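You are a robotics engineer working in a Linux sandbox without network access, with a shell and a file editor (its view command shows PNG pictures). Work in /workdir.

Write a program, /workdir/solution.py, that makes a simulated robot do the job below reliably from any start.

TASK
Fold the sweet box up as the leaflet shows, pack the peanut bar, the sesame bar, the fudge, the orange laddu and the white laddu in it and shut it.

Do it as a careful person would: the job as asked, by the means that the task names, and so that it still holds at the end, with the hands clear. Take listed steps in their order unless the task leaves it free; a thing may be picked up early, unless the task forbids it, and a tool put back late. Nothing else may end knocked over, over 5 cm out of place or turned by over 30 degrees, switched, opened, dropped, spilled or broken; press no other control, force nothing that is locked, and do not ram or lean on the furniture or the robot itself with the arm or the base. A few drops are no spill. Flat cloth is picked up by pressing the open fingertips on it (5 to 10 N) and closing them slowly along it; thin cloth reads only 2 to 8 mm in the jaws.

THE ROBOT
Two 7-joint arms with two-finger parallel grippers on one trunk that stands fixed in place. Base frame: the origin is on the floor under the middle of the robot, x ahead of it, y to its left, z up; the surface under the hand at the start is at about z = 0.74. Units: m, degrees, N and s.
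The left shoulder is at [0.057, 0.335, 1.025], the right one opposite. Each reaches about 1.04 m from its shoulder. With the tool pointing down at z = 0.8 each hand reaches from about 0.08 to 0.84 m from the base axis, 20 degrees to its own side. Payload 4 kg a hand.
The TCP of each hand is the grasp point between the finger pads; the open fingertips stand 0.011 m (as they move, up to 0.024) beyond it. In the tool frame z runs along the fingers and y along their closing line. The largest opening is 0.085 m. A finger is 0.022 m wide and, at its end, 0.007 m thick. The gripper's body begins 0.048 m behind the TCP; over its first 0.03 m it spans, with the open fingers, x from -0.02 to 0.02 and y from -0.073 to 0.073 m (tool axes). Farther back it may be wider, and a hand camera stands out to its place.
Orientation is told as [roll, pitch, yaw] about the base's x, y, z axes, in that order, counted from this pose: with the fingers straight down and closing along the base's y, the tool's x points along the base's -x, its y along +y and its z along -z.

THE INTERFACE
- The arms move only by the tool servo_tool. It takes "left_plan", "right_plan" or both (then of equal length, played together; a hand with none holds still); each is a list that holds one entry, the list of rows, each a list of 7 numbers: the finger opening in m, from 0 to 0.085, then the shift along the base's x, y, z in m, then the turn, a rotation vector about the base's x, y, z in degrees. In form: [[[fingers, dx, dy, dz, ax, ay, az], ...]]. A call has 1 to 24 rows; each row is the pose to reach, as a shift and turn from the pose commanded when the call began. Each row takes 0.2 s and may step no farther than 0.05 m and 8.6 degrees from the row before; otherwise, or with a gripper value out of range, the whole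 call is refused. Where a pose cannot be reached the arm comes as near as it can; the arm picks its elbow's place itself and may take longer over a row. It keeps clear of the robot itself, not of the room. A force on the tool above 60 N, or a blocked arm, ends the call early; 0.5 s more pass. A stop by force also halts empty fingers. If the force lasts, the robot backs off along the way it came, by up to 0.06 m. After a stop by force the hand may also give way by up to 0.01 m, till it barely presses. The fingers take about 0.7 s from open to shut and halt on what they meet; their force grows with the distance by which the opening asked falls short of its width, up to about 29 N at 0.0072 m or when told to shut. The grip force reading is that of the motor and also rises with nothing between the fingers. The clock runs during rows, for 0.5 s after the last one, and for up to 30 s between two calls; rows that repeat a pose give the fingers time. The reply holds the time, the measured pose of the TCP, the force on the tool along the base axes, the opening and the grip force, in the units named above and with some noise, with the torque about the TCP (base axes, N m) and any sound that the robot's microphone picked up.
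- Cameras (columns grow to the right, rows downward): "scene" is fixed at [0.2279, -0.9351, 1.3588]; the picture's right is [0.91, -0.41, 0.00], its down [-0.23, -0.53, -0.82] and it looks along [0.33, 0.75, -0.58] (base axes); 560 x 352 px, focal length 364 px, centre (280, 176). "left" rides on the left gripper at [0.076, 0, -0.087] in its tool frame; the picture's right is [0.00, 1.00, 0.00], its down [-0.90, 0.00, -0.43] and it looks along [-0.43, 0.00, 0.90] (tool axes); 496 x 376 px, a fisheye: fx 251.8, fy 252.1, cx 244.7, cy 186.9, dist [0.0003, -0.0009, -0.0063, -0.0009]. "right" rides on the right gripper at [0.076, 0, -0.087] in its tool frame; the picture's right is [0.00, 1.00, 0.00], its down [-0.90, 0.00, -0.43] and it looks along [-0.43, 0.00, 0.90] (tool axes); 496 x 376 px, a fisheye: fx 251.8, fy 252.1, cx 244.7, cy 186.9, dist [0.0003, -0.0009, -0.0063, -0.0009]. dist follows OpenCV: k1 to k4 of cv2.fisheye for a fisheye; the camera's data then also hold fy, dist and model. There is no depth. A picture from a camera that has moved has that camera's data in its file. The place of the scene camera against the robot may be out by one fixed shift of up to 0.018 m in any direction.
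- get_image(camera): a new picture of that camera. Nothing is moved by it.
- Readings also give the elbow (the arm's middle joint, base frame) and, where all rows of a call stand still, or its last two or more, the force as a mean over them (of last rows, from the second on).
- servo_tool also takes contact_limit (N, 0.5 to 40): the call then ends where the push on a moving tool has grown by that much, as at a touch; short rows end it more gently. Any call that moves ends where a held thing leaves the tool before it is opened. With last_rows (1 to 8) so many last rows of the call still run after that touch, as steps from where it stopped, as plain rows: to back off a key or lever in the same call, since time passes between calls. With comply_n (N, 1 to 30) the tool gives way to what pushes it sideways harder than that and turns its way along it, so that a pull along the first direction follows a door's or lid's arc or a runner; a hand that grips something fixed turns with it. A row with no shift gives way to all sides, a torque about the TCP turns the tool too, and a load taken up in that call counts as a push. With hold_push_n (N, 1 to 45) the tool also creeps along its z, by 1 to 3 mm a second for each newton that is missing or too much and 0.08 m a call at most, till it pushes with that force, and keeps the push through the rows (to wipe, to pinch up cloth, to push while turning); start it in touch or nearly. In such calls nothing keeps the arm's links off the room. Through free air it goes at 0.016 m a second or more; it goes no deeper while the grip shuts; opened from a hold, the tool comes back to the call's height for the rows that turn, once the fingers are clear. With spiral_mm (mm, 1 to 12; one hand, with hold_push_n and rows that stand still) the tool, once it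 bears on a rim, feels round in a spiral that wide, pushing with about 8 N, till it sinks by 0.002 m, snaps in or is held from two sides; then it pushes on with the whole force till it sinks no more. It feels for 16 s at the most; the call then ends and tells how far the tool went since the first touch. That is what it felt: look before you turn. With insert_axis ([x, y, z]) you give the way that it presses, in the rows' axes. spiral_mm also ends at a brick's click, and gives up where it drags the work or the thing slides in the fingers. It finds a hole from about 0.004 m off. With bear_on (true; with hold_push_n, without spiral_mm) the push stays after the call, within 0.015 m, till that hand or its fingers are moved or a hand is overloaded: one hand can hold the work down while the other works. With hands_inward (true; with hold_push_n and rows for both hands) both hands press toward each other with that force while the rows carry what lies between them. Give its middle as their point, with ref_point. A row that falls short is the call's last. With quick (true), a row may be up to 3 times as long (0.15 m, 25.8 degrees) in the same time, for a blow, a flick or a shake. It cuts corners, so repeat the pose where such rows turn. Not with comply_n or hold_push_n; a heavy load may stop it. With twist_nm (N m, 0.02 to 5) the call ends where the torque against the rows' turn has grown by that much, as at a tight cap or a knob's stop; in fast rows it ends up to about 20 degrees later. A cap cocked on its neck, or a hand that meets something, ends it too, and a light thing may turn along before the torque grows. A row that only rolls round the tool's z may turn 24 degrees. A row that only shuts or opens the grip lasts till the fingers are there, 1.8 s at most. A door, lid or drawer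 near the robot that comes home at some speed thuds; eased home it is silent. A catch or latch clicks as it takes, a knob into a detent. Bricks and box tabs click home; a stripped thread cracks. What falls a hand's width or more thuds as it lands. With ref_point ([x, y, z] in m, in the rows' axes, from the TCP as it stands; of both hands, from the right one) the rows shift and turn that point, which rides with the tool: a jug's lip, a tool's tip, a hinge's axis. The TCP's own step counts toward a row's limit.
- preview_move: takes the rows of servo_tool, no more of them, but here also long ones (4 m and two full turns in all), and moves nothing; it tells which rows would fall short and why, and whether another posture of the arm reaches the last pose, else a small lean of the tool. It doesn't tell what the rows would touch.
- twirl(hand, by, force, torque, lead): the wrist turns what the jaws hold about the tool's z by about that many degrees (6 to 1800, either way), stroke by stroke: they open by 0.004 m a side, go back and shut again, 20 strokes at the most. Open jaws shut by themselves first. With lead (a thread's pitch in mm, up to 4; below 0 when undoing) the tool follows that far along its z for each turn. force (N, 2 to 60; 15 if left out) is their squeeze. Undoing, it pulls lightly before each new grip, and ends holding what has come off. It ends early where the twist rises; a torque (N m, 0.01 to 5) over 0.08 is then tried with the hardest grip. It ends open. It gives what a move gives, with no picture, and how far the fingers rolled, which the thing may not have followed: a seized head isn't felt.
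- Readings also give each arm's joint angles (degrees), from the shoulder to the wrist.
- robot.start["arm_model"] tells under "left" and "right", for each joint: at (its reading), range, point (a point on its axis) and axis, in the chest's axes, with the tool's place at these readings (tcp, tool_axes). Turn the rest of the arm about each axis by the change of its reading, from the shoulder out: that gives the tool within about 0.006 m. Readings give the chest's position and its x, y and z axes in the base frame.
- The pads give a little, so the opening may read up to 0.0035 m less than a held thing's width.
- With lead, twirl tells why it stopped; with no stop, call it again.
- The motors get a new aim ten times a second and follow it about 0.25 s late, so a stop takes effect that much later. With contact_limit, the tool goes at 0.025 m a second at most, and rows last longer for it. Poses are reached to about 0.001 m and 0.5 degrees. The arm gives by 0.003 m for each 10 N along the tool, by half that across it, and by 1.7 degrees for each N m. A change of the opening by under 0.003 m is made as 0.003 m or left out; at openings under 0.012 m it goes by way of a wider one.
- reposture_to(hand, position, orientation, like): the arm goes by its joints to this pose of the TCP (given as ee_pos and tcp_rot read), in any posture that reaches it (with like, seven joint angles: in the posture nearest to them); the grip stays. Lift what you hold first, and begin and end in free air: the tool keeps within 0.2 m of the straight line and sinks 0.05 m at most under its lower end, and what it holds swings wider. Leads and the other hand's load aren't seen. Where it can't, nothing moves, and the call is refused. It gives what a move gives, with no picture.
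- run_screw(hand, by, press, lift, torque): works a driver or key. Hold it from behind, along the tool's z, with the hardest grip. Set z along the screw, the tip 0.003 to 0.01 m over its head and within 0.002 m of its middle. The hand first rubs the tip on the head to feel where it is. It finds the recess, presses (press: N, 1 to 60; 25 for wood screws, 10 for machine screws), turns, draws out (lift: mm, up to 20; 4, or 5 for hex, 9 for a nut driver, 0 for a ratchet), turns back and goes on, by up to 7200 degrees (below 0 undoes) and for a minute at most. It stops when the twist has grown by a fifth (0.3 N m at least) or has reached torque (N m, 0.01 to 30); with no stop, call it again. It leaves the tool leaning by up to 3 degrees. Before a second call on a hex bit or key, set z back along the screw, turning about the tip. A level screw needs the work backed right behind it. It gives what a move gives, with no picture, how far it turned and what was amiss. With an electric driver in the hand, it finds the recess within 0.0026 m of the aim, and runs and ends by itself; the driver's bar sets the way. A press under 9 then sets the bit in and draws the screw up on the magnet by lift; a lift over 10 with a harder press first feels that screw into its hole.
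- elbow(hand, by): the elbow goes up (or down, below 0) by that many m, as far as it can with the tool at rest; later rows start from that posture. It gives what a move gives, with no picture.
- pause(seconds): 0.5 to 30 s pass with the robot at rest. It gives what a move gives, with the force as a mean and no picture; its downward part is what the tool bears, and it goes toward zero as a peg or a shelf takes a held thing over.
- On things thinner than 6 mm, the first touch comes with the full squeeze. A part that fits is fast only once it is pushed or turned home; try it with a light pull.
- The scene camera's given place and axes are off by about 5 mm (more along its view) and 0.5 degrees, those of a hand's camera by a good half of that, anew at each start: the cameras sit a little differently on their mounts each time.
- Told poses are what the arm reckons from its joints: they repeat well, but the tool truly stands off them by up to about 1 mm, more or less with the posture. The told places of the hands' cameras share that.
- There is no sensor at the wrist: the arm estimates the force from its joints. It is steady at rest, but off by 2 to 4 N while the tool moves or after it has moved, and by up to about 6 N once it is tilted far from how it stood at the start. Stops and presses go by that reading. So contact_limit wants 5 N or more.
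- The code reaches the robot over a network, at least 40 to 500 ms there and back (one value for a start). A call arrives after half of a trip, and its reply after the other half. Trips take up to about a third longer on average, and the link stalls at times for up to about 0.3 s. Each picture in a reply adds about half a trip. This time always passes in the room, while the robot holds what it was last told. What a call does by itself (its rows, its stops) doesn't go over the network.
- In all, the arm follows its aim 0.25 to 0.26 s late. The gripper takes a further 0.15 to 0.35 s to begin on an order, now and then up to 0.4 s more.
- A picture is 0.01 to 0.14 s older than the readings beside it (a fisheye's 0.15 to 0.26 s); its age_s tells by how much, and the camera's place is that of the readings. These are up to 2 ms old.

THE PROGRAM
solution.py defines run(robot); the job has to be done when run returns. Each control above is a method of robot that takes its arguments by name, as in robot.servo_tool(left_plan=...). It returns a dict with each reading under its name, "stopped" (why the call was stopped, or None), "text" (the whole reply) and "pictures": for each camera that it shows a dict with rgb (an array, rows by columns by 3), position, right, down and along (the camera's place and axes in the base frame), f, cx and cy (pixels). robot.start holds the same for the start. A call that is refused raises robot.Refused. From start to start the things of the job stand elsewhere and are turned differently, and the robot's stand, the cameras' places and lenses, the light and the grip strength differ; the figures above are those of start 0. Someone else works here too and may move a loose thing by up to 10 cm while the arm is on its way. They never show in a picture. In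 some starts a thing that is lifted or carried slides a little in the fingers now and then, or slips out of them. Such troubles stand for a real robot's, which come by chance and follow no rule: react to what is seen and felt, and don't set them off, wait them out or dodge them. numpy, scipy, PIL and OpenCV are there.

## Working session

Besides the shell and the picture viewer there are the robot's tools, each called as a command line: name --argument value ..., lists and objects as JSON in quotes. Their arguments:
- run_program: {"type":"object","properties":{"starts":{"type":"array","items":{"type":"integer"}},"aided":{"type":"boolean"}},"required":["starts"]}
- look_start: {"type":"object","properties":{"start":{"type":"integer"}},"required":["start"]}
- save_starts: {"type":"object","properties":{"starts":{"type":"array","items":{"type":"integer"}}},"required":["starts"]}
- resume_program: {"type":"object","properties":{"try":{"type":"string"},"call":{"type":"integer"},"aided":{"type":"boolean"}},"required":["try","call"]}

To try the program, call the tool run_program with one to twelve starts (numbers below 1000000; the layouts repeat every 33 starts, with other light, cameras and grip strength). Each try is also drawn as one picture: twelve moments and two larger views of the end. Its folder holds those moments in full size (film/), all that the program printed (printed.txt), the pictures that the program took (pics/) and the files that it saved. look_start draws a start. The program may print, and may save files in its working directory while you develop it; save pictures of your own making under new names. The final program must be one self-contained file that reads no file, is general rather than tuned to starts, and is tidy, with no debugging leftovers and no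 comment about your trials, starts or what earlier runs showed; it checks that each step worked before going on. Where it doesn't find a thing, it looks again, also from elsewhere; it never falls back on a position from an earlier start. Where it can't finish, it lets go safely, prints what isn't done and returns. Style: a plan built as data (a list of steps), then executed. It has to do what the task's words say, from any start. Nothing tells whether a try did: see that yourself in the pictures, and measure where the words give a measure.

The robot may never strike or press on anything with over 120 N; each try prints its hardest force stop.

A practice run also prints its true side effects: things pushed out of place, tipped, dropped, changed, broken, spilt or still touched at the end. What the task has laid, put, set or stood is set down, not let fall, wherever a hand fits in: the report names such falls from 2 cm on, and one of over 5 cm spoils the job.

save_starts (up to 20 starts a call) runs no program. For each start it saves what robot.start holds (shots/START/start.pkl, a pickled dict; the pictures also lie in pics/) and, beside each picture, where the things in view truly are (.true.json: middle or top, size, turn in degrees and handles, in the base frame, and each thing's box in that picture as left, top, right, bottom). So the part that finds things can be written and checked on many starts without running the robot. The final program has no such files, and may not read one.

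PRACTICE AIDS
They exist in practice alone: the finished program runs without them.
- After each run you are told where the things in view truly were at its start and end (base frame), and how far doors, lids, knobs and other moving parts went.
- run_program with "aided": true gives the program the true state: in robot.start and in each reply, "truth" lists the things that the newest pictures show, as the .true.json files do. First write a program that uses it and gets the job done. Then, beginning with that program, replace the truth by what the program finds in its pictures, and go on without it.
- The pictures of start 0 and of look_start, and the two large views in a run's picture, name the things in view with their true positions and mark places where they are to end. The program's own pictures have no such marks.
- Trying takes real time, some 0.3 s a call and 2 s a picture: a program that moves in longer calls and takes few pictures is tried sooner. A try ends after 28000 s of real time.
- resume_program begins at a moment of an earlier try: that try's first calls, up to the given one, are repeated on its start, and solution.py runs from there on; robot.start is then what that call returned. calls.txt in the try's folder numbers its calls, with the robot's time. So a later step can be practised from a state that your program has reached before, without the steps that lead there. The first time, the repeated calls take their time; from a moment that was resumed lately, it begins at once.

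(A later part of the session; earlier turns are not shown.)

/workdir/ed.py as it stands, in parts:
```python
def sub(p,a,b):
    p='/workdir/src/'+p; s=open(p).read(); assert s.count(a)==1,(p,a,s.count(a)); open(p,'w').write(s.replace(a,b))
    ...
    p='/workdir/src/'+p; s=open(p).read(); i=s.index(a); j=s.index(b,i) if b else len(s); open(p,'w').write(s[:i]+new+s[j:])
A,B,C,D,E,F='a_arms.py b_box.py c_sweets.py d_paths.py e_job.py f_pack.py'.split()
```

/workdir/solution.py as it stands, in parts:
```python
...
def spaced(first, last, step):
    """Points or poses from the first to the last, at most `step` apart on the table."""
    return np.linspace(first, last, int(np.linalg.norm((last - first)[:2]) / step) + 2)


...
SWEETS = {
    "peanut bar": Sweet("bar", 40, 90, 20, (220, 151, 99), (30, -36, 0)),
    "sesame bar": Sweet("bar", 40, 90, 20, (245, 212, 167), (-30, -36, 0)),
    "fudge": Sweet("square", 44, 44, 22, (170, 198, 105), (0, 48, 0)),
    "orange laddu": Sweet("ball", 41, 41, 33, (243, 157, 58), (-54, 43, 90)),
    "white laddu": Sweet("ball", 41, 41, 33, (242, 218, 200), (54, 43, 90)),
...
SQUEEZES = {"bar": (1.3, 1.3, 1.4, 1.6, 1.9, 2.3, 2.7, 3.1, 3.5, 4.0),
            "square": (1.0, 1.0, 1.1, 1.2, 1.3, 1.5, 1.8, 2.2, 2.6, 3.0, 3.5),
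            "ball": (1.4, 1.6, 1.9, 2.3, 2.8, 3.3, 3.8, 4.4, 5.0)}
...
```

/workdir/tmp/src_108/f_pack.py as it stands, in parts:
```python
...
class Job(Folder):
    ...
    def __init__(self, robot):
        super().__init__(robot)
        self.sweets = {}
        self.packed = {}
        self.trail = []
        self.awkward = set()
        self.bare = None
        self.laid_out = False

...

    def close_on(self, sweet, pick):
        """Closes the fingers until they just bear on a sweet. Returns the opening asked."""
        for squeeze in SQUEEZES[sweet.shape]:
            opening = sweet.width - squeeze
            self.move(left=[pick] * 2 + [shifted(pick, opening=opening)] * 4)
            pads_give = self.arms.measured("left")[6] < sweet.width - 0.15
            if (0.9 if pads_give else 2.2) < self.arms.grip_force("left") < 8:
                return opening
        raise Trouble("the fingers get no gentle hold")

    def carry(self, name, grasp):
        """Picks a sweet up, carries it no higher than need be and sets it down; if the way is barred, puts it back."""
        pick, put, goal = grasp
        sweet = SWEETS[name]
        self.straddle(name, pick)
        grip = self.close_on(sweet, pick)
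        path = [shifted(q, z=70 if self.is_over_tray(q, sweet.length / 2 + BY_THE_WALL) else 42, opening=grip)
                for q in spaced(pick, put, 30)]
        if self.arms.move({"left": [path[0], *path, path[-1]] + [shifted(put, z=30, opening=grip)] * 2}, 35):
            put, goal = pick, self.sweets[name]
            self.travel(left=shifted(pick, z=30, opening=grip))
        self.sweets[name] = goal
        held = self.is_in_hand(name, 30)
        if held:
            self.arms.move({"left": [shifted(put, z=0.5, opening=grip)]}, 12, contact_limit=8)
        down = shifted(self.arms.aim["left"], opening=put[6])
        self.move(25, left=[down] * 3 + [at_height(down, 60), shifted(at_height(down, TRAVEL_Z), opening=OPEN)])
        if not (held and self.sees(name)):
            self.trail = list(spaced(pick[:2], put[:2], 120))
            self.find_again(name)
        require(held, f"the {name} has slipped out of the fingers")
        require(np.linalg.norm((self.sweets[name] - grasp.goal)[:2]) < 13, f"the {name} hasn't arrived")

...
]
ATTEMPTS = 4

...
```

View /workdir/tmp/m.png

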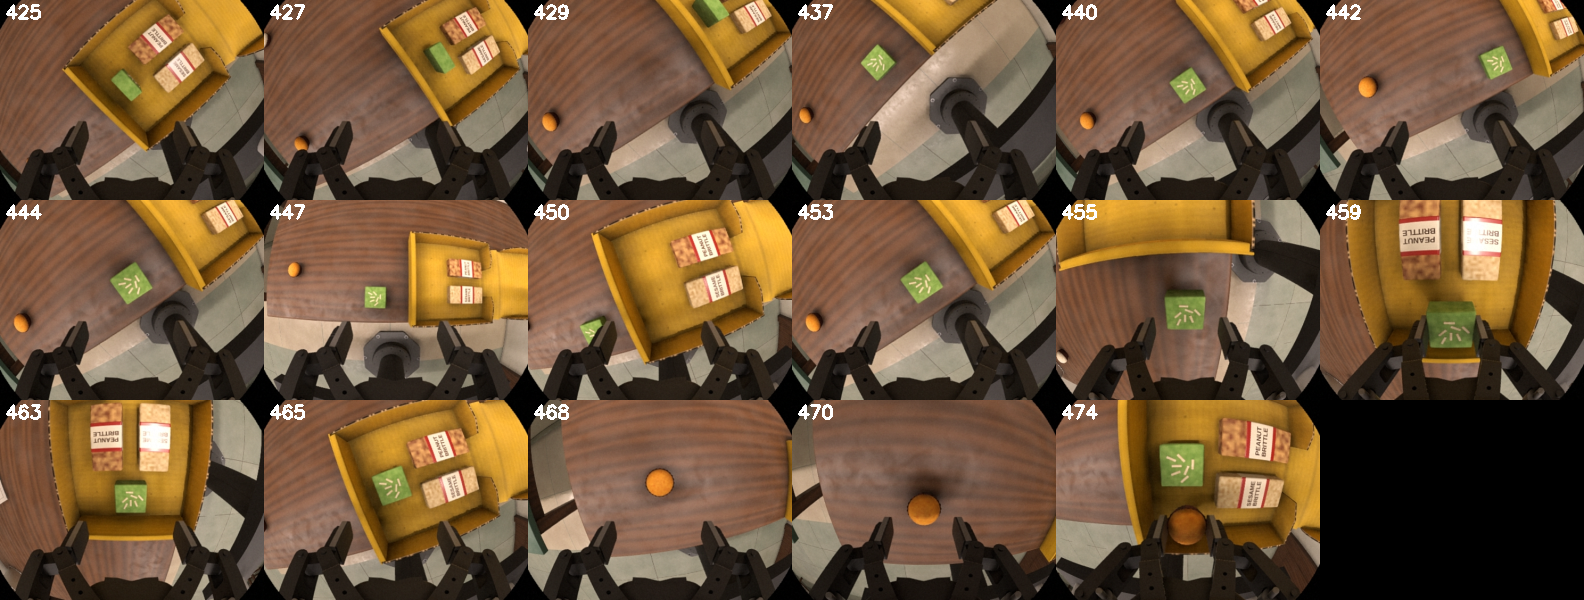

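```bash
cd /workdir && python3 - <<'E'
from ed import *
sub('f_pack.py','''        self.awkward = set()
''','''        self.awkward = set()
        self.slips = dict.fromkeys(SWEETS, 0)
''')
sub('f_pack.py','''    def close_on(self, sweet, pick):
        """Closes the fingers until they just bear on a sweet. Returns the opening asked."""
        for squeeze in SQUEEZES[sweet.shape]:
''','''    def close_on(self, sweet, pick, slips=0):
        """Closes the fingers until they just bear on a sweet, starting tighter after slips. Returns the opening."""
        for squeeze in SQUEEZES[sweet.shape][slips:]:
''')
sub('f_pack.py','''        grip = self.close_on(sweet, pick)
''','''        grip = self.close_on(sweet, pick, self.slips[name])
''')
sub('f_pack.py','''            self.trail = list(spaced(pick[:2], put[:2], 120))
''','''            self.slips[name] += 1
            self.trail = list(spaced(pick[:2], put[:2], 120))
''')
sub('f_pack.py','ATTEMPTS = 4','ATTEMPTS = 6')
E
./mk.py final && cp solution.py tmp/solution_109.py && rm -rf tmp/src_109 && cp -r src tmp/src_109 && awk 'length>120' solution.py | wc -l && diff tmp/solution_108.py solution.py
```

```text
0
1425a1426
>         self.slips = dict.fromkeys(SWEETS, 0)
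1778,1780c1779,1781
<     def close_on(self, sweet, pick):
<         """Closes the fingers until they just bear on a sweet. Returns the opening asked."""
<         for squeeze in SQUEEZES[sweet.shape]:
---
>     def close_on(self, sweet, pick, slips=0):
>         """Closes the fingers until they just bear on a sweet, starting tighter after slips. Returns the opening."""
>         for squeeze in SQUEEZES[sweet.shape][slips:]:
1793c1794
<         grip = self.close_on(sweet, pick)
---
>         grip = self.close_on(sweet, pick, self.slips[name])
1805a1807
>             self.slips[name] += 1
1905c1907
< ATTEMPTS = 4
---
> ATTEMPTS = 6
```

run_program --starts '[170,171,172,173,174,175,176,177,178,179,180,181]'

```text
start 170: the program ran to its end; ended at 634 s after 418 calls; force stops 0; side effects: none; picture: runs/109_start170/film.png
truly, at the start (base frame, m): sweet box middle [0.588, -0.304, 0.741], turned 170.0 degrees; peanut bar middle [0.503, 0.052, 0.75], turned -34.0 degrees; sweet box inside top [0.588, -0.306, 0.743], turned 170.0 degrees; sesame bar middle [0.746, -0.006, 0.75], turned 2.0 degrees; fudge middle [0.604, -0.009, 0.751], turned 96.0 degrees; orange laddu middle [0.623, 0.128, 0.756], turned 122.0 degrees; white laddu middle [0.846, 0.07, 0.756], turned 83.0 degrees; sweet box right side middle [0.472, -0.285, 0.741], turned to 0.0 degrees (shut 90.0, open 0.0); sweet box right front ear middle [0.493, -0.164, 0.741], turned to -0.0 degrees (shut 90.0, open 0.0); sweet box right back ear middle [0.452, -0.405, 0.741], turned to 0.0 degrees (shut 90.0, open 0.0); sweet box front wall middle [0.608, -0.183, 0.741], turned to -0.0 degrees (shut 90.0, open 0.0); sweet box back wall middle [0.568, -0.425, 0.741], turned to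 -0.0 degrees (shut 90.0, open 0.0); sweet box wall top middle [0.613, -0.155, 0.741], turned to -0.0 degrees (shut 90.0, open 0.0); sweet box inner wall middle [0.618, -0.127, 0.741], turned to 0.0 degrees (shut 90.0, open 0.0); sweet box left side middle [0.704, -0.323, 0.741], turned to 0.0 degrees (shut 90.0, open 0.0); sweet box right lid wing middle [0.442, -0.526, 0.741], turned to 0.0 degrees (shut 90.0, open 0.0)
truly, at the end (base frame, m): sweet box inside top [0.519, -0.152, 0.743], turned 179.0 degrees; sweet box wall top middle [0.521, -0.057, 0.793], turned to 89.4 degrees (shut 90.0, open 0.0); sweet box front wall middle [0.521, -0.054, 0.767], turned to 89.4 degrees (shut 90.0, open 0.0); sweet box inner wall middle [0.521, -0.061, 0.767], turned to 89.8 degrees (shut 90.0, open 0.0); sweet box lid flap middle [0.521, -0.065, 0.769], turned to 86.5 degrees (shut 90.0, open 0.0); sweet box back wall middle [0.517, -0.248, 0.767], turned to 87.6 degrees (shut 90.0, open 0.0); sweet box lid middle [0.519, -0.158, 0.791], turned to 93.2 degrees (shut 90.0, open 0.0); sweet box right lid wing middle [0.432, -0.153, 0.771], turned to 91.9 degrees (shut 90.0, open 0.0); sweet box right side middle [0.427, -0.149, 0.767], turned to 89.4 degrees (shut 90.0, open 0.0); sweet box left lid wing middle [0.606, -0.156, 0.771], turned to 88.9 degrees (shut 90.0, open 0.0); sweet box left side middle [0.611, -0.153, 0.767], turned to 89.4 degrees (shut 90.0, open 0.0)
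truly, parts that move: sweet box right side turns from 90 (shut) to 0 (open) degrees: 0 at the start, 0 to 161.5 on the way, 89.4 at the end; sweet box right front ear turns from 90 (shut) to 0 (open) degrees: -0 at the start, -78.9 to 132.9 on the way, 89.6 at the end; sweet box right back ear turns from 90 (shut) to 0 (open) degrees: 0 at the start, -78.9 to 172 on the way, 89.5 at the end; sweet box front wall turns from 90 (shut) to 0 (open) degrees: -0 at the start, -0 to 91.6 on the way, 89.4 at the end; sweet box back wall turns from 90 (shut) to 0 (open) degrees: -0 at the start, -1 to 90.5 on the way, 87.6 at the end; sweet box wall top turns from 90 (shut) to 0 (open) degrees: -0 at the start, -0 to 92.3 on the way, 89.4 at the end; sweet box inner wall turns from 90 (shut) to 0 (open) degrees: 0 at the start, 0 to 121.3 on the way, 89.8 at the end; sweet box left side turns from 90 (shut) to 0 (open) degrees: 0 at the start, 0 to 160.7 on the way, 89.4 at the end
pack the orange laddu: the orange laddu has been moved
The box is folded, packed and shut.

start 171: the program ran to its end; ended at 637 s after 416 calls; force stops 0; side effects: none; picture: runs/109_start171/film.png
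truly, at the start (base frame, m): sweet box middle [0.632, -0.28, 0.741], turned 166.0 degrees; peanut bar middle [0.779, 0.12, 0.75], turned -14.0 degrees; sweet box inside top [0.632, -0.281, 0.743], turned 166.0 degrees; sesame bar middle [0.544, 0.156, 0.75], turned 136.0 degrees; fudge middle [0.58, -0.016, 0.751], turned -50.0 degrees; orange laddu middle [0.454, -0.078, 0.756], turned -30.0 degrees; white laddu middle [0.71, 0.001, 0.756], turned -29.0 degrees; sweet box right side middle [0.518, -0.252, 0.741], turned to 0.0 degrees (shut 90.0, open 0.0); sweet box right front ear middle [0.548, -0.133, 0.741], turned to -0.0 degrees (shut 90.0, open 0.0); sweet box right back ear middle [0.489, -0.37, 0.741], turned to 0.0 degrees (shut 90.0, open 0.0); sweet box front wall middle [0.661, -0.161, 0.741], turned to -0.0 degrees (shut 90.0, open 0.0); sweet box back wall middle [0.603, -0.398, 0.741], turned to -0.0 degrees (shut 90.0, open 0.0); sweet box wall top middle [0.668, -0.133, 0.741], turned to -0.0 degrees (shut 90.0, open 0.0); sweet box inner wall middle [0.675, -0.105, 0.741], turned to 0.0 degrees (shut 90.0, open 0.0); sweet box right lid wing middle [0.47, -0.49, 0.741], turned to 0.0 degrees (shut 90.0, open 0.0); sweet box left side middle [0.746, -0.308, 0.741], turned to 0.0 degrees (shut 90.0, open 0.0)
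truly, at the end (base frame, m): sweet box inside top [0.518, -0.15, 0.743], turned 180.0 degrees; sweet box wall top middle [0.519, -0.055, 0.793], turned to 88.4 degrees (shut 90.0, open 0.0); sweet box front wall middle [0.519, -0.051, 0.767], turned to 89.4 degrees (shut 90.0, open 0.0); sweet box inner wall middle [0.519, -0.059, 0.768], turned to 90.8 degrees (shut 90.0, open 0.0); sweet box lid flap middle [0.519, -0.063, 0.769], turned to 86.5 degrees (shut 90.0, open 0.0); sweet box back wall middle [0.518, -0.246, 0.767], turned to 87.6 degrees (shut 90.0, open 0.0); sweet box left front ear middle [0.582, -0.055, 0.767], turned to 89.6 degrees (shut 90.0, open 0.0); sweet box lid middle [0.518, -0.155, 0.791], turned to 93.2 degrees (shut 90.0, open 0.0); sweet box right lid wing middle [0.431, -0.152, 0.771], turned to 89.4 degrees (shut 90.0, open 0.0); sweet box right side middle [0.427, -0.148, 0.767], turned to 89.4 degrees (shut 90.0, open 0.0); sweet box left lid wing middle [0.606, -0.153, 0.771], turned to 88.9 degrees (shut 90.0, open 0.0); sweet box left side middle [0.61, -0.149, 0.767], turned to 89.4 degrees (shut 90.0, open 0.0); leaflet middle [0.93, -0.199, 0.873], turned -104.0 degrees
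truly, parts that move: sweet box right side turns from 90 (shut) to 0 (open) degrees: 0 at the start, 0 to 161.5 on the way, 89.4 at the end; sweet box right front ear turns from 90 (shut) to 0 (open) degrees: -0 at the start, -78.9 to 133 on the way, 89.6 at the end; sweet box right back ear turns from 90 (shut) to 0 (open) degrees: 0 at the start, -78.9 to 172 on the way, 89.5 at the end; sweet box front wall turns from 90 (shut) to 0 (open) degrees: -0 at the start, -0 to 91.5 on the way, 89.4 at the end; sweet box back wall turns from 90 (shut) to 0 (open) degrees: -0 at the start, -0.9 to 90.5 on the way, 87.6 at the end; sweet box wall top turns from 90 (shut) to 0 (open) degrees: -0 at the start, -0 to 91.4 on the way, 88.4 at the end; sweet box inner wall turns from 90 (shut) to 0 (open) degrees: 0 at the start, 0 to 120.1 on the way, 90.8 at the end; sweet box right lid wing turns from 90 (shut) to 0 (open) degrees: 0 at the start, 0 to 168.2 on the way, 89.4 at the end
The box is folded, packed and shut.

start 172: the program ran to its end; ended at 752 s after 391 calls; force stops 0; side effects: none; picture: runs/109_start172/film.png
truly, at the start (base frame, m): sweet box middle [0.617, -0.252, 0.741], turned 170.0 degrees; peanut bar middle [0.711, 0.009, 0.75], turned 177.0 degrees; sweet box inside top [0.617, -0.253, 0.743], turned 170.0 degrees; sesame bar middle [0.574, 0.138, 0.75], turned 110.0 degrees; fudge middle [0.498, 0.004, 0.751], turned 4.0 degrees; orange laddu middle [0.581, 0.048, 0.756], turned 95.0 degrees; white laddu middle [0.461, 0.141, 0.756], turned -33.0 degrees; sweet box right side middle [0.502, -0.231, 0.741], turned to 0.0 degrees (shut 90.0, open 0.0); sweet box right back ear middle [0.48, -0.351, 0.741],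 turned to 0.0 degrees (shut 90.0, open 0.0); sweet box right front ear middle [0.524, -0.11, 0.741], turned to -0.0 degrees (shut 90.0, open 0.0); sweet box back wall middle [0.595, -0.372, 0.741], turned to -0.0 degrees (shut 90.0, open 0.0); sweet box front wall middle [0.639, -0.131, 0.741], turned to -0.0 degrees (shut 90.0, open 0.0); sweet box wall top middle [0.644, -0.103, 0.741], turned to -0.0 degrees (shut 90.0, open 0.0); sweet box inner wall middle [0.649, -0.075, 0.741], turned to 0.0 degrees (shut 90.0, open 0.0); sweet box right lid wing middle [0.469, -0.472, 0.741], turned to 0.0 degrees (shut 90.0, open 0.0); sweet box left side middle [0.732, -0.273, 0.741], turned to 0.0 degrees (shut 90.0, open 0.0)
truly, at the end (base frame, m): sweet box inside top [0.522, -0.152, 0.743], turned 179.0 degrees; sweet box wall top middle [0.523, -0.057, 0.793], turned to 88.9 degrees (shut 90.0, open 0.0); sweet box front wall middle [0.523, -0.053, 0.767], turned to 89.4 degrees (shut 90.0, open 0.0); sweet box inner wall middle [0.522, -0.06, 0.768], turned to 90.3 degrees (shut 90.0, open 0.0); sweet box lid flap middle [0.522, -0.064, 0.768], turned to 87.8 degrees (shut 90.0, open 0.0); sweet box back wall middle [0.521, -0.247, 0.767], turned to 88.9 degrees (shut 90.0, open 0.0); sweet box lid middle [0.522, -0.156, 0.791], turned to 92.2 degrees (shut 90.0, open 0.0); sweet box right lid wing middle [0.435, -0.152, 0.771], turned to 91.7 degrees (shut 90.0, open 0.0); sweet box right side middle [0.43, -0.149, 0.767], turned to 89.4 degrees (shut 90.0, open 0.0); sweet box left lid wing middle [0.608, -0.154, 0.771], turned to 91.5 degrees (shut 90.0, open 0.0); sweet box left side middle [0.613, -0.151, 0.767], turned to 89.3 degrees (shut 90.0, open 0.0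); leaflet middle [0.957, -0.402, 0.873], turned -76.0 degrees
truly, parts that move: sweet box right side turns from 90 (shut) to 0 (open) degrees: 0 at the start, 0 to 161.6 on the way, 89.4 at the end; sweet box right back ear turns from 90 (shut) to 0 (open) degrees: 0 at the start, -78.9 to 172 on the way, 89.7 at the end; sweet box right front ear turns from 90 (shut) to 0 (open) degrees: -0 at the start, -78.9 to 134.5 on the way, 89.6 at the end; sweet box back wall turns from 90 (shut) to 0 (open) degrees: -0 at the start, -1.6 to 90.5 on the way, 88.9 at the end; sweet box front wall turns from 90 (shut) to 0 (open) degrees: -0 at the start, -0 to 91.8 on the way, 89.4 at the end; sweet box wall top turns from 90 (shut) to 0 (open) degrees: -0 at the start, -0 to 91.5 on the way, 88.9 at the end; sweet box inner wall turns from 90 (shut) to 0 (open) degrees: 0 at the start, 0 to 120.9 on the way, 90.3 at the end; sweet box right lid wing turns from 90 (shut) to 0 (open) degrees: 0 at the start, 0 to 167.4 on the way, 91.7 at the end
The box is folded, packed and shut.

start 173: the program ran to its end; ended at 853 s after 418 calls; force stops 0; side effects: none; picture: runs/109_start173/film.png
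truly, at the start (base frame, m): sweet box middle [0.621, -0.279, 0.741], turned -165.0 degrees; peanut bar middle [0.556, 0.202, 0.75], turned -46.0 degrees; sweet box inside top [0.621, -0.281, 0.743], turned -165.0 degrees; sesame bar middle [0.851, 0.179, 0.75], turned -44.0 degrees; fudge middle [0.542, 0.027, 0.751], turned -146.0 degrees; orange laddu middle [0.658, 0.17, 0.756], turned -67.0 degrees; white laddu middle [0.707, 0.003, 0.756], turned -107.0 degrees; sweet box right front ear middle [0.475, -0.192, 0.741], turned to -0.0 degrees (shut 90.0, open 0.0); sweet box right side middle [0.508, -0.31, 0.741], turned to 0.0 degrees (shut 90.0, open 0.0); sweet box front wall middle [0.588, -0.161, 0.741], turned to -0.0 degrees (shut 90.0, open 0.0); sweet box wall top middle [0.581, -0.134, 0.741], turned to -0.0 degrees (shut 90.0, open 0.0); sweet box inner wall middle [0.573, -0.106, 0.741], turned to 0.0 degrees (shut 90.0, open 0.0); sweet box right back ear middle [0.54, -0.428, 0.741], turned to 0.0 degrees (shut 90.0, open 0.0); sweet box back wall middle [0.653, -0.397, 0.741], turned to -0.0 degrees (shut 90.0, open 0.0); sweet box left front ear middle [0.701, -0.13, 0.741], turned to -0.0 degrees (shut 90.0, open 0.0); sweet box left side middle [0.734, -0.248, 0.741], turned to 0.0 degrees (shut 90.0, open 0.0)
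truly, at the end (base frame, m): sweet box inside top [0.568, -0.108, 0.743], turned 180.0 degrees; sweet box wall top middle [0.569, -0.013, 0.793], turned to 88.0 degrees (shut 90.0, open 0.0); sweet box front wall middle [0.569, -0.01, 0.767], turned to 89.4 degrees (shut 90.0, open 0.0); sweet box inner wall middle [0.569, -0.017, 0.768], turned to 91.2 degrees (shut 90.0, open 0.0); sweet box lid flap middle [0.569, -0.021, 0.767], turned to 86.9 degrees (shut 90.0, open 0.0); sweet box back wall middle [0.567, -0.204, 0.767], turned to 88.3 degrees (shut 90.0, open 0.0); sweet box lid middle [0.568, -0.113, 0.79], turned to 93.0 degrees (shut 90.0, open 0.0); sweet box right lid wing middle [0.482, -0.11, 0.77], turned to 92.3 degrees (shut 90.0, open 0.0); sweet box right side middle [0.476, -0.106, 0.767], turned to 89.4 degrees (shut 90.0, open 0.0); sweet box left lid wing middle [0.654, -0.111, 0.77], turned to 91.8 degrees (shut 90.0, open 0.0); sweet box left side middle [0.66, -0.107, 0.767], turned to 89.4 degrees (shut 90.0, open 0.0)
truly, parts that move: sweet box right front ear turns from 90 (shut) to 0 (open) degrees: -0 at the start, -78.9 to 133.3 on the way, 89.6 at the end; sweet box right side turns from 90 (shut) to 0 (open) degrees: 0 at the start, 0 to 161.5 on the way, 89.4 at the end; sweet box front wall turns from 90 (shut) to 0 (open) degrees: -0 at the start, -0 to 91.9 on the way, 89.4 at the end; sweet box wall top turns from 90 (shut) to 0 (open) degrees: -0 at the start, -0 to 90.6 on the way, 88 at the end; sweet box inner wall turns from 90 (shut) to 0 (open) degrees: 0 at the start, 0 to 121.1 on the way, 91.2 at the end; sweet box right back ear turns from 90 (shut) to 0 (open) degrees: 0 at the start, -78.9 to 172 on the way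, 89.9 at the end; sweet box back wall turns from 90 (shut) to 0 (open) degrees: -0 at the start, -1 to 90.5 on the way, 88.3 at the end; sweet box left front ear turns from 90 (shut) to 0 (open) degrees: -0 at the start, -75.8 to 134 on the way, 89.6 at the end
The box is folded, packed and shut.

start 174: the program ran to its end; ended at 568 s after 370 calls; force stops 0; side effects: none; picture: runs/109_start174/film.png
truly, at the start (base frame, m): sweet box middle [0.543, -0.111, 0.741], turned 157.0 degrees; peanut bar middle [0.653, 0.105, 0.75], turned 82.0 degrees; sweet box inside top [0.542, -0.113, 0.743], turned 157.0 degrees; sesame bar middle [0.664, 0.295, 0.75], turned -155.0 degrees; fudge middle [0.434, 0.195, 0.751], turned -75.0 degrees; orange laddu middle [0.549, 0.164, 0.756], turned 31.0 degrees; white laddu middle [0.552, 0.249, 0.756], turned 147.0 degrees; sweet box back wall middle [0.495, -0.224, 0.741], turned to -0.0 degrees (shut 90.0, open 0.0); sweet box right back ear middle [0.388, -0.177, 0.741], turned to 0.0 degrees (shut 90.0, open 0.0); sweet box left back ear middle [0.603, -0.27, 0.741], turned to 0.0 degrees (shut 90.0, open 0.0); sweet box right side middle [0.435, -0.065, 0.741], turned to 0.0 degrees (shut 90.0, open 0.0); sweet box left side middle [0.651, -0.158, 0.741], turned to 0.0 degrees (shut 90.0, open 0.0); sweet box lid middle [0.449, -0.331, 0.741], turned to 0.0 degrees (shut 90.0, open 0.0); sweet box front wall middle [0.591, 0.001, 0.741], turned to -0.0 degrees (shut 90.0, open 0.0); sweet box right lid wing middle [0.349, -0.292, 0.741], turned to 0.0 degrees (shut 90.0, open 0.0); sweet box left lid wing middle [0.546, -0.377, 0.741], turned to 0.0 degrees (shut 90.0, open 0.0)
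truly, at the end (base frame, m): sweet box inside top [0.469, -0.198, 0.743], turned -180.0 degrees; sweet box wall top middle [0.469, -0.103, 0.793], turned to 90.2 degrees (shut 90.0, open 0.0); sweet box front wall middle [0.469, -0.099, 0.767], turned to 89.4 degrees (shut 90.0, open 0.0); sweet box inner wall middle [0.469, -0.106, 0.767], turned to 89.0 degrees (shut 90.0, open 0.0); sweet box lid flap middle [0.469, -0.111, 0.768], turned to 86.3 degrees (shut 90.0, open 0.0); sweet box back wall middle [0.469, -0.294, 0.767], turned to 87.6 degrees (shut 90.0, open 0.0); sweet box lid middle [0.469, -0.203, 0.791], turned to 93.4 degrees (shut 90.0, open 0.0); sweet box right lid wing middle [0.382, -0.2, 0.771], turned to 91.1 degrees (shut 90.0, open 0.0); sweet box right side middle [0.377, -0.196, 0.767], turned to 89.4 degrees (shut 90.0, open 0.0); sweet box left lid wing middle [0.556, -0.2, 0.771], turned to 88.9 degrees (shut 90.0, open 0.0); sweet box left side middle [0.561, -0.196, 0.767], turned to 89.4 degrees (shut 90.0, open 0.0); leaflet middle [0.843, -0.27, 0.873], turned -95.0 degrees
truly, parts that move: sweet box back wall turns from 90 (shut) to 0 (open) degrees: -0 at the start, -0.8 to 90.5 on the way, 87.6 at the end; sweet box right back ear turns from 90 (shut) to 0 (open) degrees: 0 at the start, -78.9 to 172 on the way, 89.4 at the end; sweet box left back ear turns from 90 (shut) to 0 (open) degrees: 0 at the start, -77.1 to 172 on the way, 89.5 at the end; sweet box right side turns from 90 (shut) to 0 (open) degrees: 0 at the start, 0 to 161.6 on the way, 89.4 at the end; sweet box left side turns from 90 (shut) to 0 (open) degrees: 0 at the start, 0 to 160.9 on the way, 89.4 at the end; sweet box lid turns from 90 (shut) to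 0 (open) degrees: 0 at the start, -1.4 to 93.4 on the way, 93.4 at the end; sweet box front wall turns from 90 (shut) to 0 (open) degrees: -0 at the start, -0 to 91.5 on the way, 89.4 at the end; sweet box right lid wing turns from 90 (shut) to 0 (open) degrees: 0 at the start, 0 to 172 on the way, 91.1 at the end
The box is folded, packed and shut.

start 175: the program ran to its end; ended at 592 s after 383 calls; force stops 0; side effects: none; picture: runs/109_start175/film.png
truly, at the start (base frame, m): sweet box middle [0.51, -0.29, 0.741], turned 168.0 degrees; peanut bar middle [0.495, 0.019, 0.75], turned 86.0 degrees; sweet box inside top [0.51, -0.292, 0.743], turned 168.0 degrees; sesame bar middle [0.512, 0.112, 0.75], turned -128.0 degrees; fudge middle [0.699, 0.222, 0.751], turned 127.0 degrees; orange laddu middle [0.516, 0.235, 0.756], turned 58.0 degrees; white laddu middle [0.629, 0.105, 0.756], turned 23.0 degrees; sweet box right front ear middle [0.421, -0.146, 0.741], turned to -0.0 degrees (shut 90.0, open 0.0); sweet box front wall middle [0.535, -0.171, 0.741], turned to -0.0 degrees (shut 90.0, open 0.0); sweet box wall top middle [0.541, -0.142, 0.741], turned to -0.0 degrees (shut 90.0, open 0.0); sweet box right side middle [0.395, -0.266, 0.741], turned to -0.0 degrees (shut 90.0, open 0.0); sweet box inner wall middle [0.547, -0.115, 0.741], turned to 0.0 degrees (shut 90.0, open 0.0); sweet box left front ear middle [0.65, -0.195, 0.741], turned to -0.0 degrees (shut 90.0, open 0.0); sweet box right back ear middle [0.37, -0.385, 0.741], turned to 0.0 degrees (shut 90.0, open 0.0); sweet box left side middle [0.625, -0.315, 0.741], turned to 0.0 degrees (shut 90.0, open 0.0); sweet box back wall middle [0.485, -0.41, 0.741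], turned to -0.0 degrees (shut 90.0, open 0.0)
truly, at the end (base frame, m): sweet box inside top [0.474, -0.197, 0.743], turned -180.0 degrees; sweet box wall top middle [0.473, -0.101, 0.792], turned to 92.1 degrees (shut 90.0, open 0.0); sweet box front wall middle [0.473, -0.098, 0.767], turned to 89.4 degrees (shut 90.0, open 0.0); sweet box inner wall middle [0.473, -0.105, 0.767], turned to 87.1 degrees (shut 90.0, open 0.0); sweet box lid flap middle [0.473, -0.11, 0.768], turned to 86.4 degrees (shut 90.0, open 0.0); sweet box back wall middle [0.475, -0.293, 0.767], turned to 87.6 degrees (shut 90.0, open 0.0); sweet box lid middle [0.474, -0.202, 0.791], turned to 93.4 degrees (shut 90.0, open 0.0); sweet box right lid wing middle [0.388, -0.199, 0.771], turned to 93.9 degrees (shut 90.0, open 0.0); sweet box right side middle [0.382, -0.196, 0.767], turned to 89.6 degrees (shut 90.0, open 0.0); sweet box left lid wing middle [0.561, -0.198, 0.771], turned to 89.0 degrees (shut 90.0, open 0.0); sweet box left side middle [0.566, -0.194, 0.767], turned to 89.6 degrees (shut 90.0, open 0.0); leaflet middle [0.835, -0.208, 0.873], turned -91.0 degrees
truly, parts that move: sweet box right front ear turns from 90 (shut) to 0 (open) degrees: -0 at the start, -78.4 to 132.8 on the way, 89.6 at the end; sweet box front wall turns from 90 (shut) to 0 (open) degrees: -0 at the start, -0 to 91.2 on the way, 89.4 at the end; sweet box wall top turns from 90 (shut) to 0 (open) degrees: -0 at the start, -0 to 93.6 on the way, 92.1 at the end; sweet box right side turns from 90 (shut) to 0 (open) degrees: -0 at the start, -0 to 161.2 on the way, 89.6 at the end; sweet box inner wall turns from 90 (shut) to 0 (open) degrees: 0 at the start, 0 to 109.8 on the way, 87.1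 at the end; sweet box left front ear turns from 90 (shut) to 0 (open) degrees: -0 at the start, -78 to 135 on the way, 89.6 at the end; sweet box right back ear turns from 90 (shut) to 0 (open) degrees: 0 at the start, -78.4 to 172 on the way, 89.4 at the end; sweet box left side turns from 90 (shut) to 0 (open) degrees: 0 at the start, 0 to 161 on the way, 89.6 at the end
The box is folded, packed and shut.

start 176: the program ran to its end; ended at 944 s after 440 calls; force stops 0; side effects: none; picture: runs/109_start176/film.png
truly, at the start (base frame, m): sweet box middle [0.61, -0.193, 0.741], turned 147.0 degrees; peanut bar middle [0.835, 0.095, 0.75], turned 15.0 degrees; sweet box inside top [0.609, -0.194, 0.743], turned 147.0 degrees; sesame bar middle [0.545, 0.177, 0.75], turned -168.0 degrees; fudge middle [0.545, 0.054, 0.751], turned -153.0 degrees; orange laddu middle [0.63, 0.093, 0.756], turned -47.0 degrees; white laddu middle [0.724, 0.192, 0.756], turned 73.0 degrees; sweet box right back ear middle [0.446, -0.231, 0.741], turned to 0.0 degrees (shut 90.0, open 0.0); sweet box right side middle [0.512, -0.129, 0.741], turned to 0.0 degrees (shut 90.0, open 0.0); sweet box back wall middle [0.544, -0.295, 0.741], turned to -0.0 degrees (shut 90.0, open 0.0); sweet box right lid wing middle [0.388, -0.338, 0.741], turned to 0.0 degrees (shut 90.0, open 0.0); sweet box right front ear middle [0.579, -0.026, 0.741], turned to -0.0 degrees (shut 90.0, open 0.0); sweet box lid middle [0.48, -0.393, 0.741], turned to 0.0 degrees (shut 90.0, open 0.0); sweet box front wall middle [0.677, -0.09, 0.741], turned to -0.0 degrees (shut 90.0, open 0.0); sweet box left back ear middle [0.642, -0.359, 0.741], turned to 0.0 degrees (shut 90.0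, open 0.0); sweet box left side middle [0.709, -0.257, 0.741], turned to 0.0 degrees (shut 90.0, open 0.0)
truly, at the end (base frame, m): sweet box inside top [0.517, -0.156, 0.743], turned 180.0 degrees; sweet box wall top middle [0.518, -0.061, 0.793], turned to 89.9 degrees (shut 90.0, open 0.0); sweet box front wall middle [0.518, -0.057, 0.767], turned to 89.4 degrees (shut 90.0, open 0.0); sweet box inner wall middle [0.518, -0.065, 0.767], turned to 89.3 degrees (shut 90.0, open 0.0); sweet box lid flap middle [0.518, -0.069, 0.769], turned to 86.5 degrees (shut 90.0, open 0.0); sweet box back wall middle [0.517, -0.252, 0.767], turned to 87.6 degrees (shut 90.0, open 0.0); sweet box lid middle [0.517, -0.161, 0.791], turned to 93.3 degrees (shut 90.0, open 0.0); sweet box right lid wing middle [0.433, -0.158, 0.771], turned to 97.3 degrees (shut 90.0, open 0.0); sweet box right side middle [0.426, -0.154, 0.767], turned to 89.4 degrees (shut 90.0, open 0.0); sweet box left lid wing middle [0.604, -0.159, 0.771], turned to 91.2 degrees (shut 90.0, open 0.0); sweet box left side middle [0.609, -0.155, 0.767], turned to 89.4 degrees (shut 90.0, open 0.0); leaflet middle [0.958, -0.261, 0.873], turned -94.0 degrees
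truly, parts that move: sweet box right back ear turns from 90 (shut) to 0 (open) degrees: 0 at the start, -78.9 to 172 on the way, 89.5 at the end; sweet box right side turns from 90 (shut) to 0 (open) degrees: 0 at the start, 0 to 161.6 on the way, 89.4 at the end; sweet box back wall turns from 90 (shut) to 0 (open) degrees: -0 at the start, -0.3 to 90.5 on the way, 87.6 at the end; sweet box right lid wing turns from 90 (shut) to 0 (open) degrees: 0 at the start, 0 to 172 on the way, 97.3 at the end; sweet box right front ear turns from 90 (shut) to 0 (open) degrees: -0 at the start, -78.9 to 135.6 on the way, 89.6 at the end; sweet box lid turns from 90 (shut) to 0 (open) degrees: 0 at the start, -1.4 to 93.3 on the way, 93.3 at the end; sweet box front wall turns from 90 (shut) to 0 (open) degrees: -0 at the start, -0 to 91.6 on the way, 89.4 at the end; sweet box left back ear turns from 90 (shut) to 0 (open) degrees: 0 at the start, -77.4 to 172 on the way, 89.5 at the end
pack the peanut bar: the peanut bar has slipped out of the fingers
The box is folded, packed and shut.

start 177: the program ran to its end; ended at 641 s after 379 calls; force stops 0; side effects: none; picture: runs/109_start177/film.png
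truly, at the start (base frame, m): sweet box middle [0.61, -0.121, 0.741], turned -166.0 degrees; peanut bar middle [0.764, 0.16, 0.75], turned 173.0 degrees; sweet box inside top [0.61, -0.123, 0.743], turned -166.0 degrees; sesame bar middle [0.612, 0.336, 0.75], turned 102.0 degrees; fudge middle [0.662, 0.15, 0.751], turned 88.0 degrees; orange laddu middle [0.57, 0.168, 0.756], turned -120.0 degrees; white laddu middle [0.795, 0.31, 0.756], turned -38.0 degrees; sweet box right side middle [0.496, -0.15, 0.741], turned to 0.0 degrees (shut 90.0, open 0.0); sweet box right back ear middle [0.526, -0.268, 0.741], turned to 0.0 degrees (shut 90.0, open 0.0); sweet box right front ear middle [0.466, -0.031, 0.741], turned to -0.0 degrees (shut 90.0, open 0.0); sweet box back wall middle [0.64, -0.239, 0.741], turned to -0.0 degrees (shut 90.0, open 0.0); sweet box front wall middle [0.579, -0.002, 0.741], turned to -0.0 degrees (shut 90.0, open 0.0); sweet box wall top middle [0.572, 0.025, 0.741], turned to -0.0 degrees (shut 90.0, open 0.0); sweet box inner wall middle [0.565, 0.053, 0.741], turned to 0.0 degrees (shut 90.0, open 0.0); sweet box left side middle [0.723, -0.092, 0.741], turned to 0.0 degrees (shut 90.0, open 0.0); sweet box left back ear middle [0.753, -0.21, 0.741], turned to 0.0 degrees (shut 90.0, open 0.0)
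truly, at the end (base frame, m): sweet box inside top [0.57, -0.099, 0.743], turned 180.0 degrees; sweet box wall top middle [0.571, -0.004, 0.793], turned to 90.1 degrees (shut 90.0, open 0.0); sweet box front wall middle [0.571, -0.001, 0.767], turned to 89.4 degrees (shut 90.0, open 0.0); sweet box inner wall middle [0.571, -0.008, 0.767], turned to 89.1 degrees (shut 90.0, open 0.0); sweet box lid flap middle [0.571, -0.012, 0.767], turned to 86.1 degrees (shut 90.0, open 0.0); sweet box back wall middle [0.569, -0.195, 0.767], turned to 87.7 degrees (shut 90.0, open 0.0); sweet box lid middle [0.57, -0.104, 0.79], turned to 93.6 degrees (shut 90.0, open 0.0); sweet box right lid wing middle [0.484, -0.101, 0.77], turned to 92.9 degrees (shut 90.0, open 0.0); sweet box right side middle [0.478, -0.097, 0.767], turned to 89.5 degrees (shut 90.0, open 0.0); sweet box left lid wing middle [0.657, -0.102, 0.77], turned to 89.7 degrees (shut 90.0, open 0.0); sweet box left side middle [0.662, -0.098, 0.767], turned to 89.5 degrees (shut 90.0, open 0.0); leaflet middle [0.923, -0.04, 0.873], turned -95.0 degrees
truly, parts that move: sweet box right side turns from 90 (shut) to 0 (open) degrees: 0 at the start, 0 to 160.1 on the way, 89.5 at the end; sweet box right back ear turns from 90 (shut) to 0 (open) degrees: 0 at the start, -71.6 to 172 on the way, 89.6 at the end; sweet box right front ear turns from 90 (shut) to 0 (open) degrees: -0 at the start, -71.6 to 132.8 on the way, 89.6 at the end; sweet box back wall turns from 90 (shut) to 0 (open) degrees: -0 at the start, -1.1 to 90.5 on the way, 87.7 at the end; sweet box front wall turns from 90 (shut) to 0 (open) degrees: -0 at the start, -0 to 91.7 on the way, 89.4 at the end; sweet box wall top turns from 90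 (shut) to 0 (open) degrees: -0 at the start, -0 to 91.8 on the way, 90.1 at the end; sweet box inner wall turns from 90 (shut) to 0 (open) degrees: 0 at the start, 0 to 113.9 on the way, 89.1 at the end; sweet box left side turns from 90 (shut) to 0 (open) degrees: 0 at the start, 0 to 160.7 on the way, 89.5 at the end
The box is folded, packed and shut.

start 178: the program ran to its end; ended at 670 s after 397 calls; force stops 0; side effects: none; picture: runs/109_start178/film.png
truly, at the start (base frame, m): sweet box middle [0.7, -0.206, 0.741], turned 159.0 degrees; peanut bar middle [0.737, 0.055, 0.75], turned 90.0 degrees; sweet box inside top [0.7, -0.207, 0.743], turned 159.0 degrees; sesame bar middle [0.658, 0.149, 0.75], turned -75.0 degrees; fudge middle [0.598, 0.008, 0.751], turned -83.0 degrees; orange laddu middle [0.742, 0.242, 0.756], turned -30.0 degrees; white laddu middle [0.516, -0.055, 0.756], turned 72.0 degrees; sweet box right back ear middle [0.548, -0.279, 0.741], turned to 0.0 degrees (shut 90.0, open 0.0); sweet box right side middle [0.59, -0.165, 0.741], turned to 0.0 degrees (shut 90.0, open 0.0); sweet box right lid wing middle [0.515, -0.396, 0.741], turned to 0.0 degrees (shut 90.0, open 0.0); sweet box back wall middle [0.657, -0.32, 0.741], turned to -0.0 degrees (shut 90.0, open 0.0); sweet box lid middle [0.616, -0.43, 0.741], turned to 0.0 degrees (shut 90.0, open 0.0); sweet box right front ear middle [0.634, -0.05, 0.741], turned to -0.0 degrees (shut 90.0, open 0.0); sweet box lid flap middle [0.577, -0.535, 0.741], turned to 0.0 degrees (shut 90.0, open 0.0); sweet box front wall middle [0.743, -0.091, 0.741], turned to -0.0 degrees (shut 90.0, open 0.0); sweet box left back ear middle [0.767, -0.361, 0.741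], turned to 0.0 degrees (shut 90.0, open 0.0)
truly, at the end (base frame, m): sweet box inside top [0.567, -0.107, 0.743], turned -180.0 degrees; sweet box wall top middle [0.567, -0.012, 0.793], turned to 87.5 degrees (shut 90.0, open 0.0); sweet box front wall middle [0.567, -0.008, 0.767], turned to 89.4 degrees (shut 90.0, open 0.0); sweet box inner wall middle [0.567, -0.015, 0.768], turned to 91.7 degrees (shut 90.0, open 0.0); sweet box lid flap middle [0.567, -0.02, 0.769], turned to 86.6 degrees (shut 90.0, open 0.0); sweet box back wall middle [0.567, -0.203, 0.767], turned to 87.6 degrees (shut 90.0, open 0.0); sweet box lid middle [0.567, -0.112, 0.791], turned to 93.1 degrees (shut 90.0, open 0.0); sweet box right lid wing middle [0.481, -0.109, 0.771], turned to 92.5 degrees (shut 90.0, open 0.0); sweet box right side middle [0.475, -0.105, 0.767], turned to 89.4 degrees (shut 90.0, open 0.0); sweet box left lid wing middle [0.654, -0.109, 0.771], turned to 89.7 degrees (shut 90.0, open 0.0); sweet box left side middle [0.659, -0.105, 0.767], turned to 89.4 degrees (shut 90.0, open 0.0)
truly, parts that move: sweet box right back ear turns from 90 (shut) to 0 (open) degrees: 0 at the start, -78.9 to 172 on the way, 89.6 at the end; sweet box right side turns from 90 (shut) to 0 (open) degrees: 0 at the start, 0 to 161.3 on the way, 89.4 at the end; sweet box right lid wing turns from 90 (shut) to 0 (open) degrees: 0 at the start, 0 to 172 on the way, 92.5 at the end; sweet box back wall turns from 90 (shut) to 0 (open) degrees: -0 at the start, -1.6 to 90.5 on the way, 87.6 at the end; sweet box lid turns from 90 (shut) to 0 (open) degrees: 0 at the start, -1.9 to 93.1 on the way, 93.1 at the end; sweet box right front ear turns from 90 (shut) to 0 (open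) degrees: -0 at the start, -78.9 to 133.9 on the way, 89.6 at the end; sweet box lid flap turns from 90 (shut) to 0 (open) degrees: 0 at the start, 0 to 113.4 on the way, 86.6 at the end; sweet box front wall turns from 90 (shut) to 0 (open) degrees: -0 at the start, -0 to 91.8 on the way, 89.4 at the end
The box is folded, packed and shut.

start 179: the program ran to its end; ended at 675 s after 397 calls; force stops 0; side effects: none; picture: runs/109_start179/film.png
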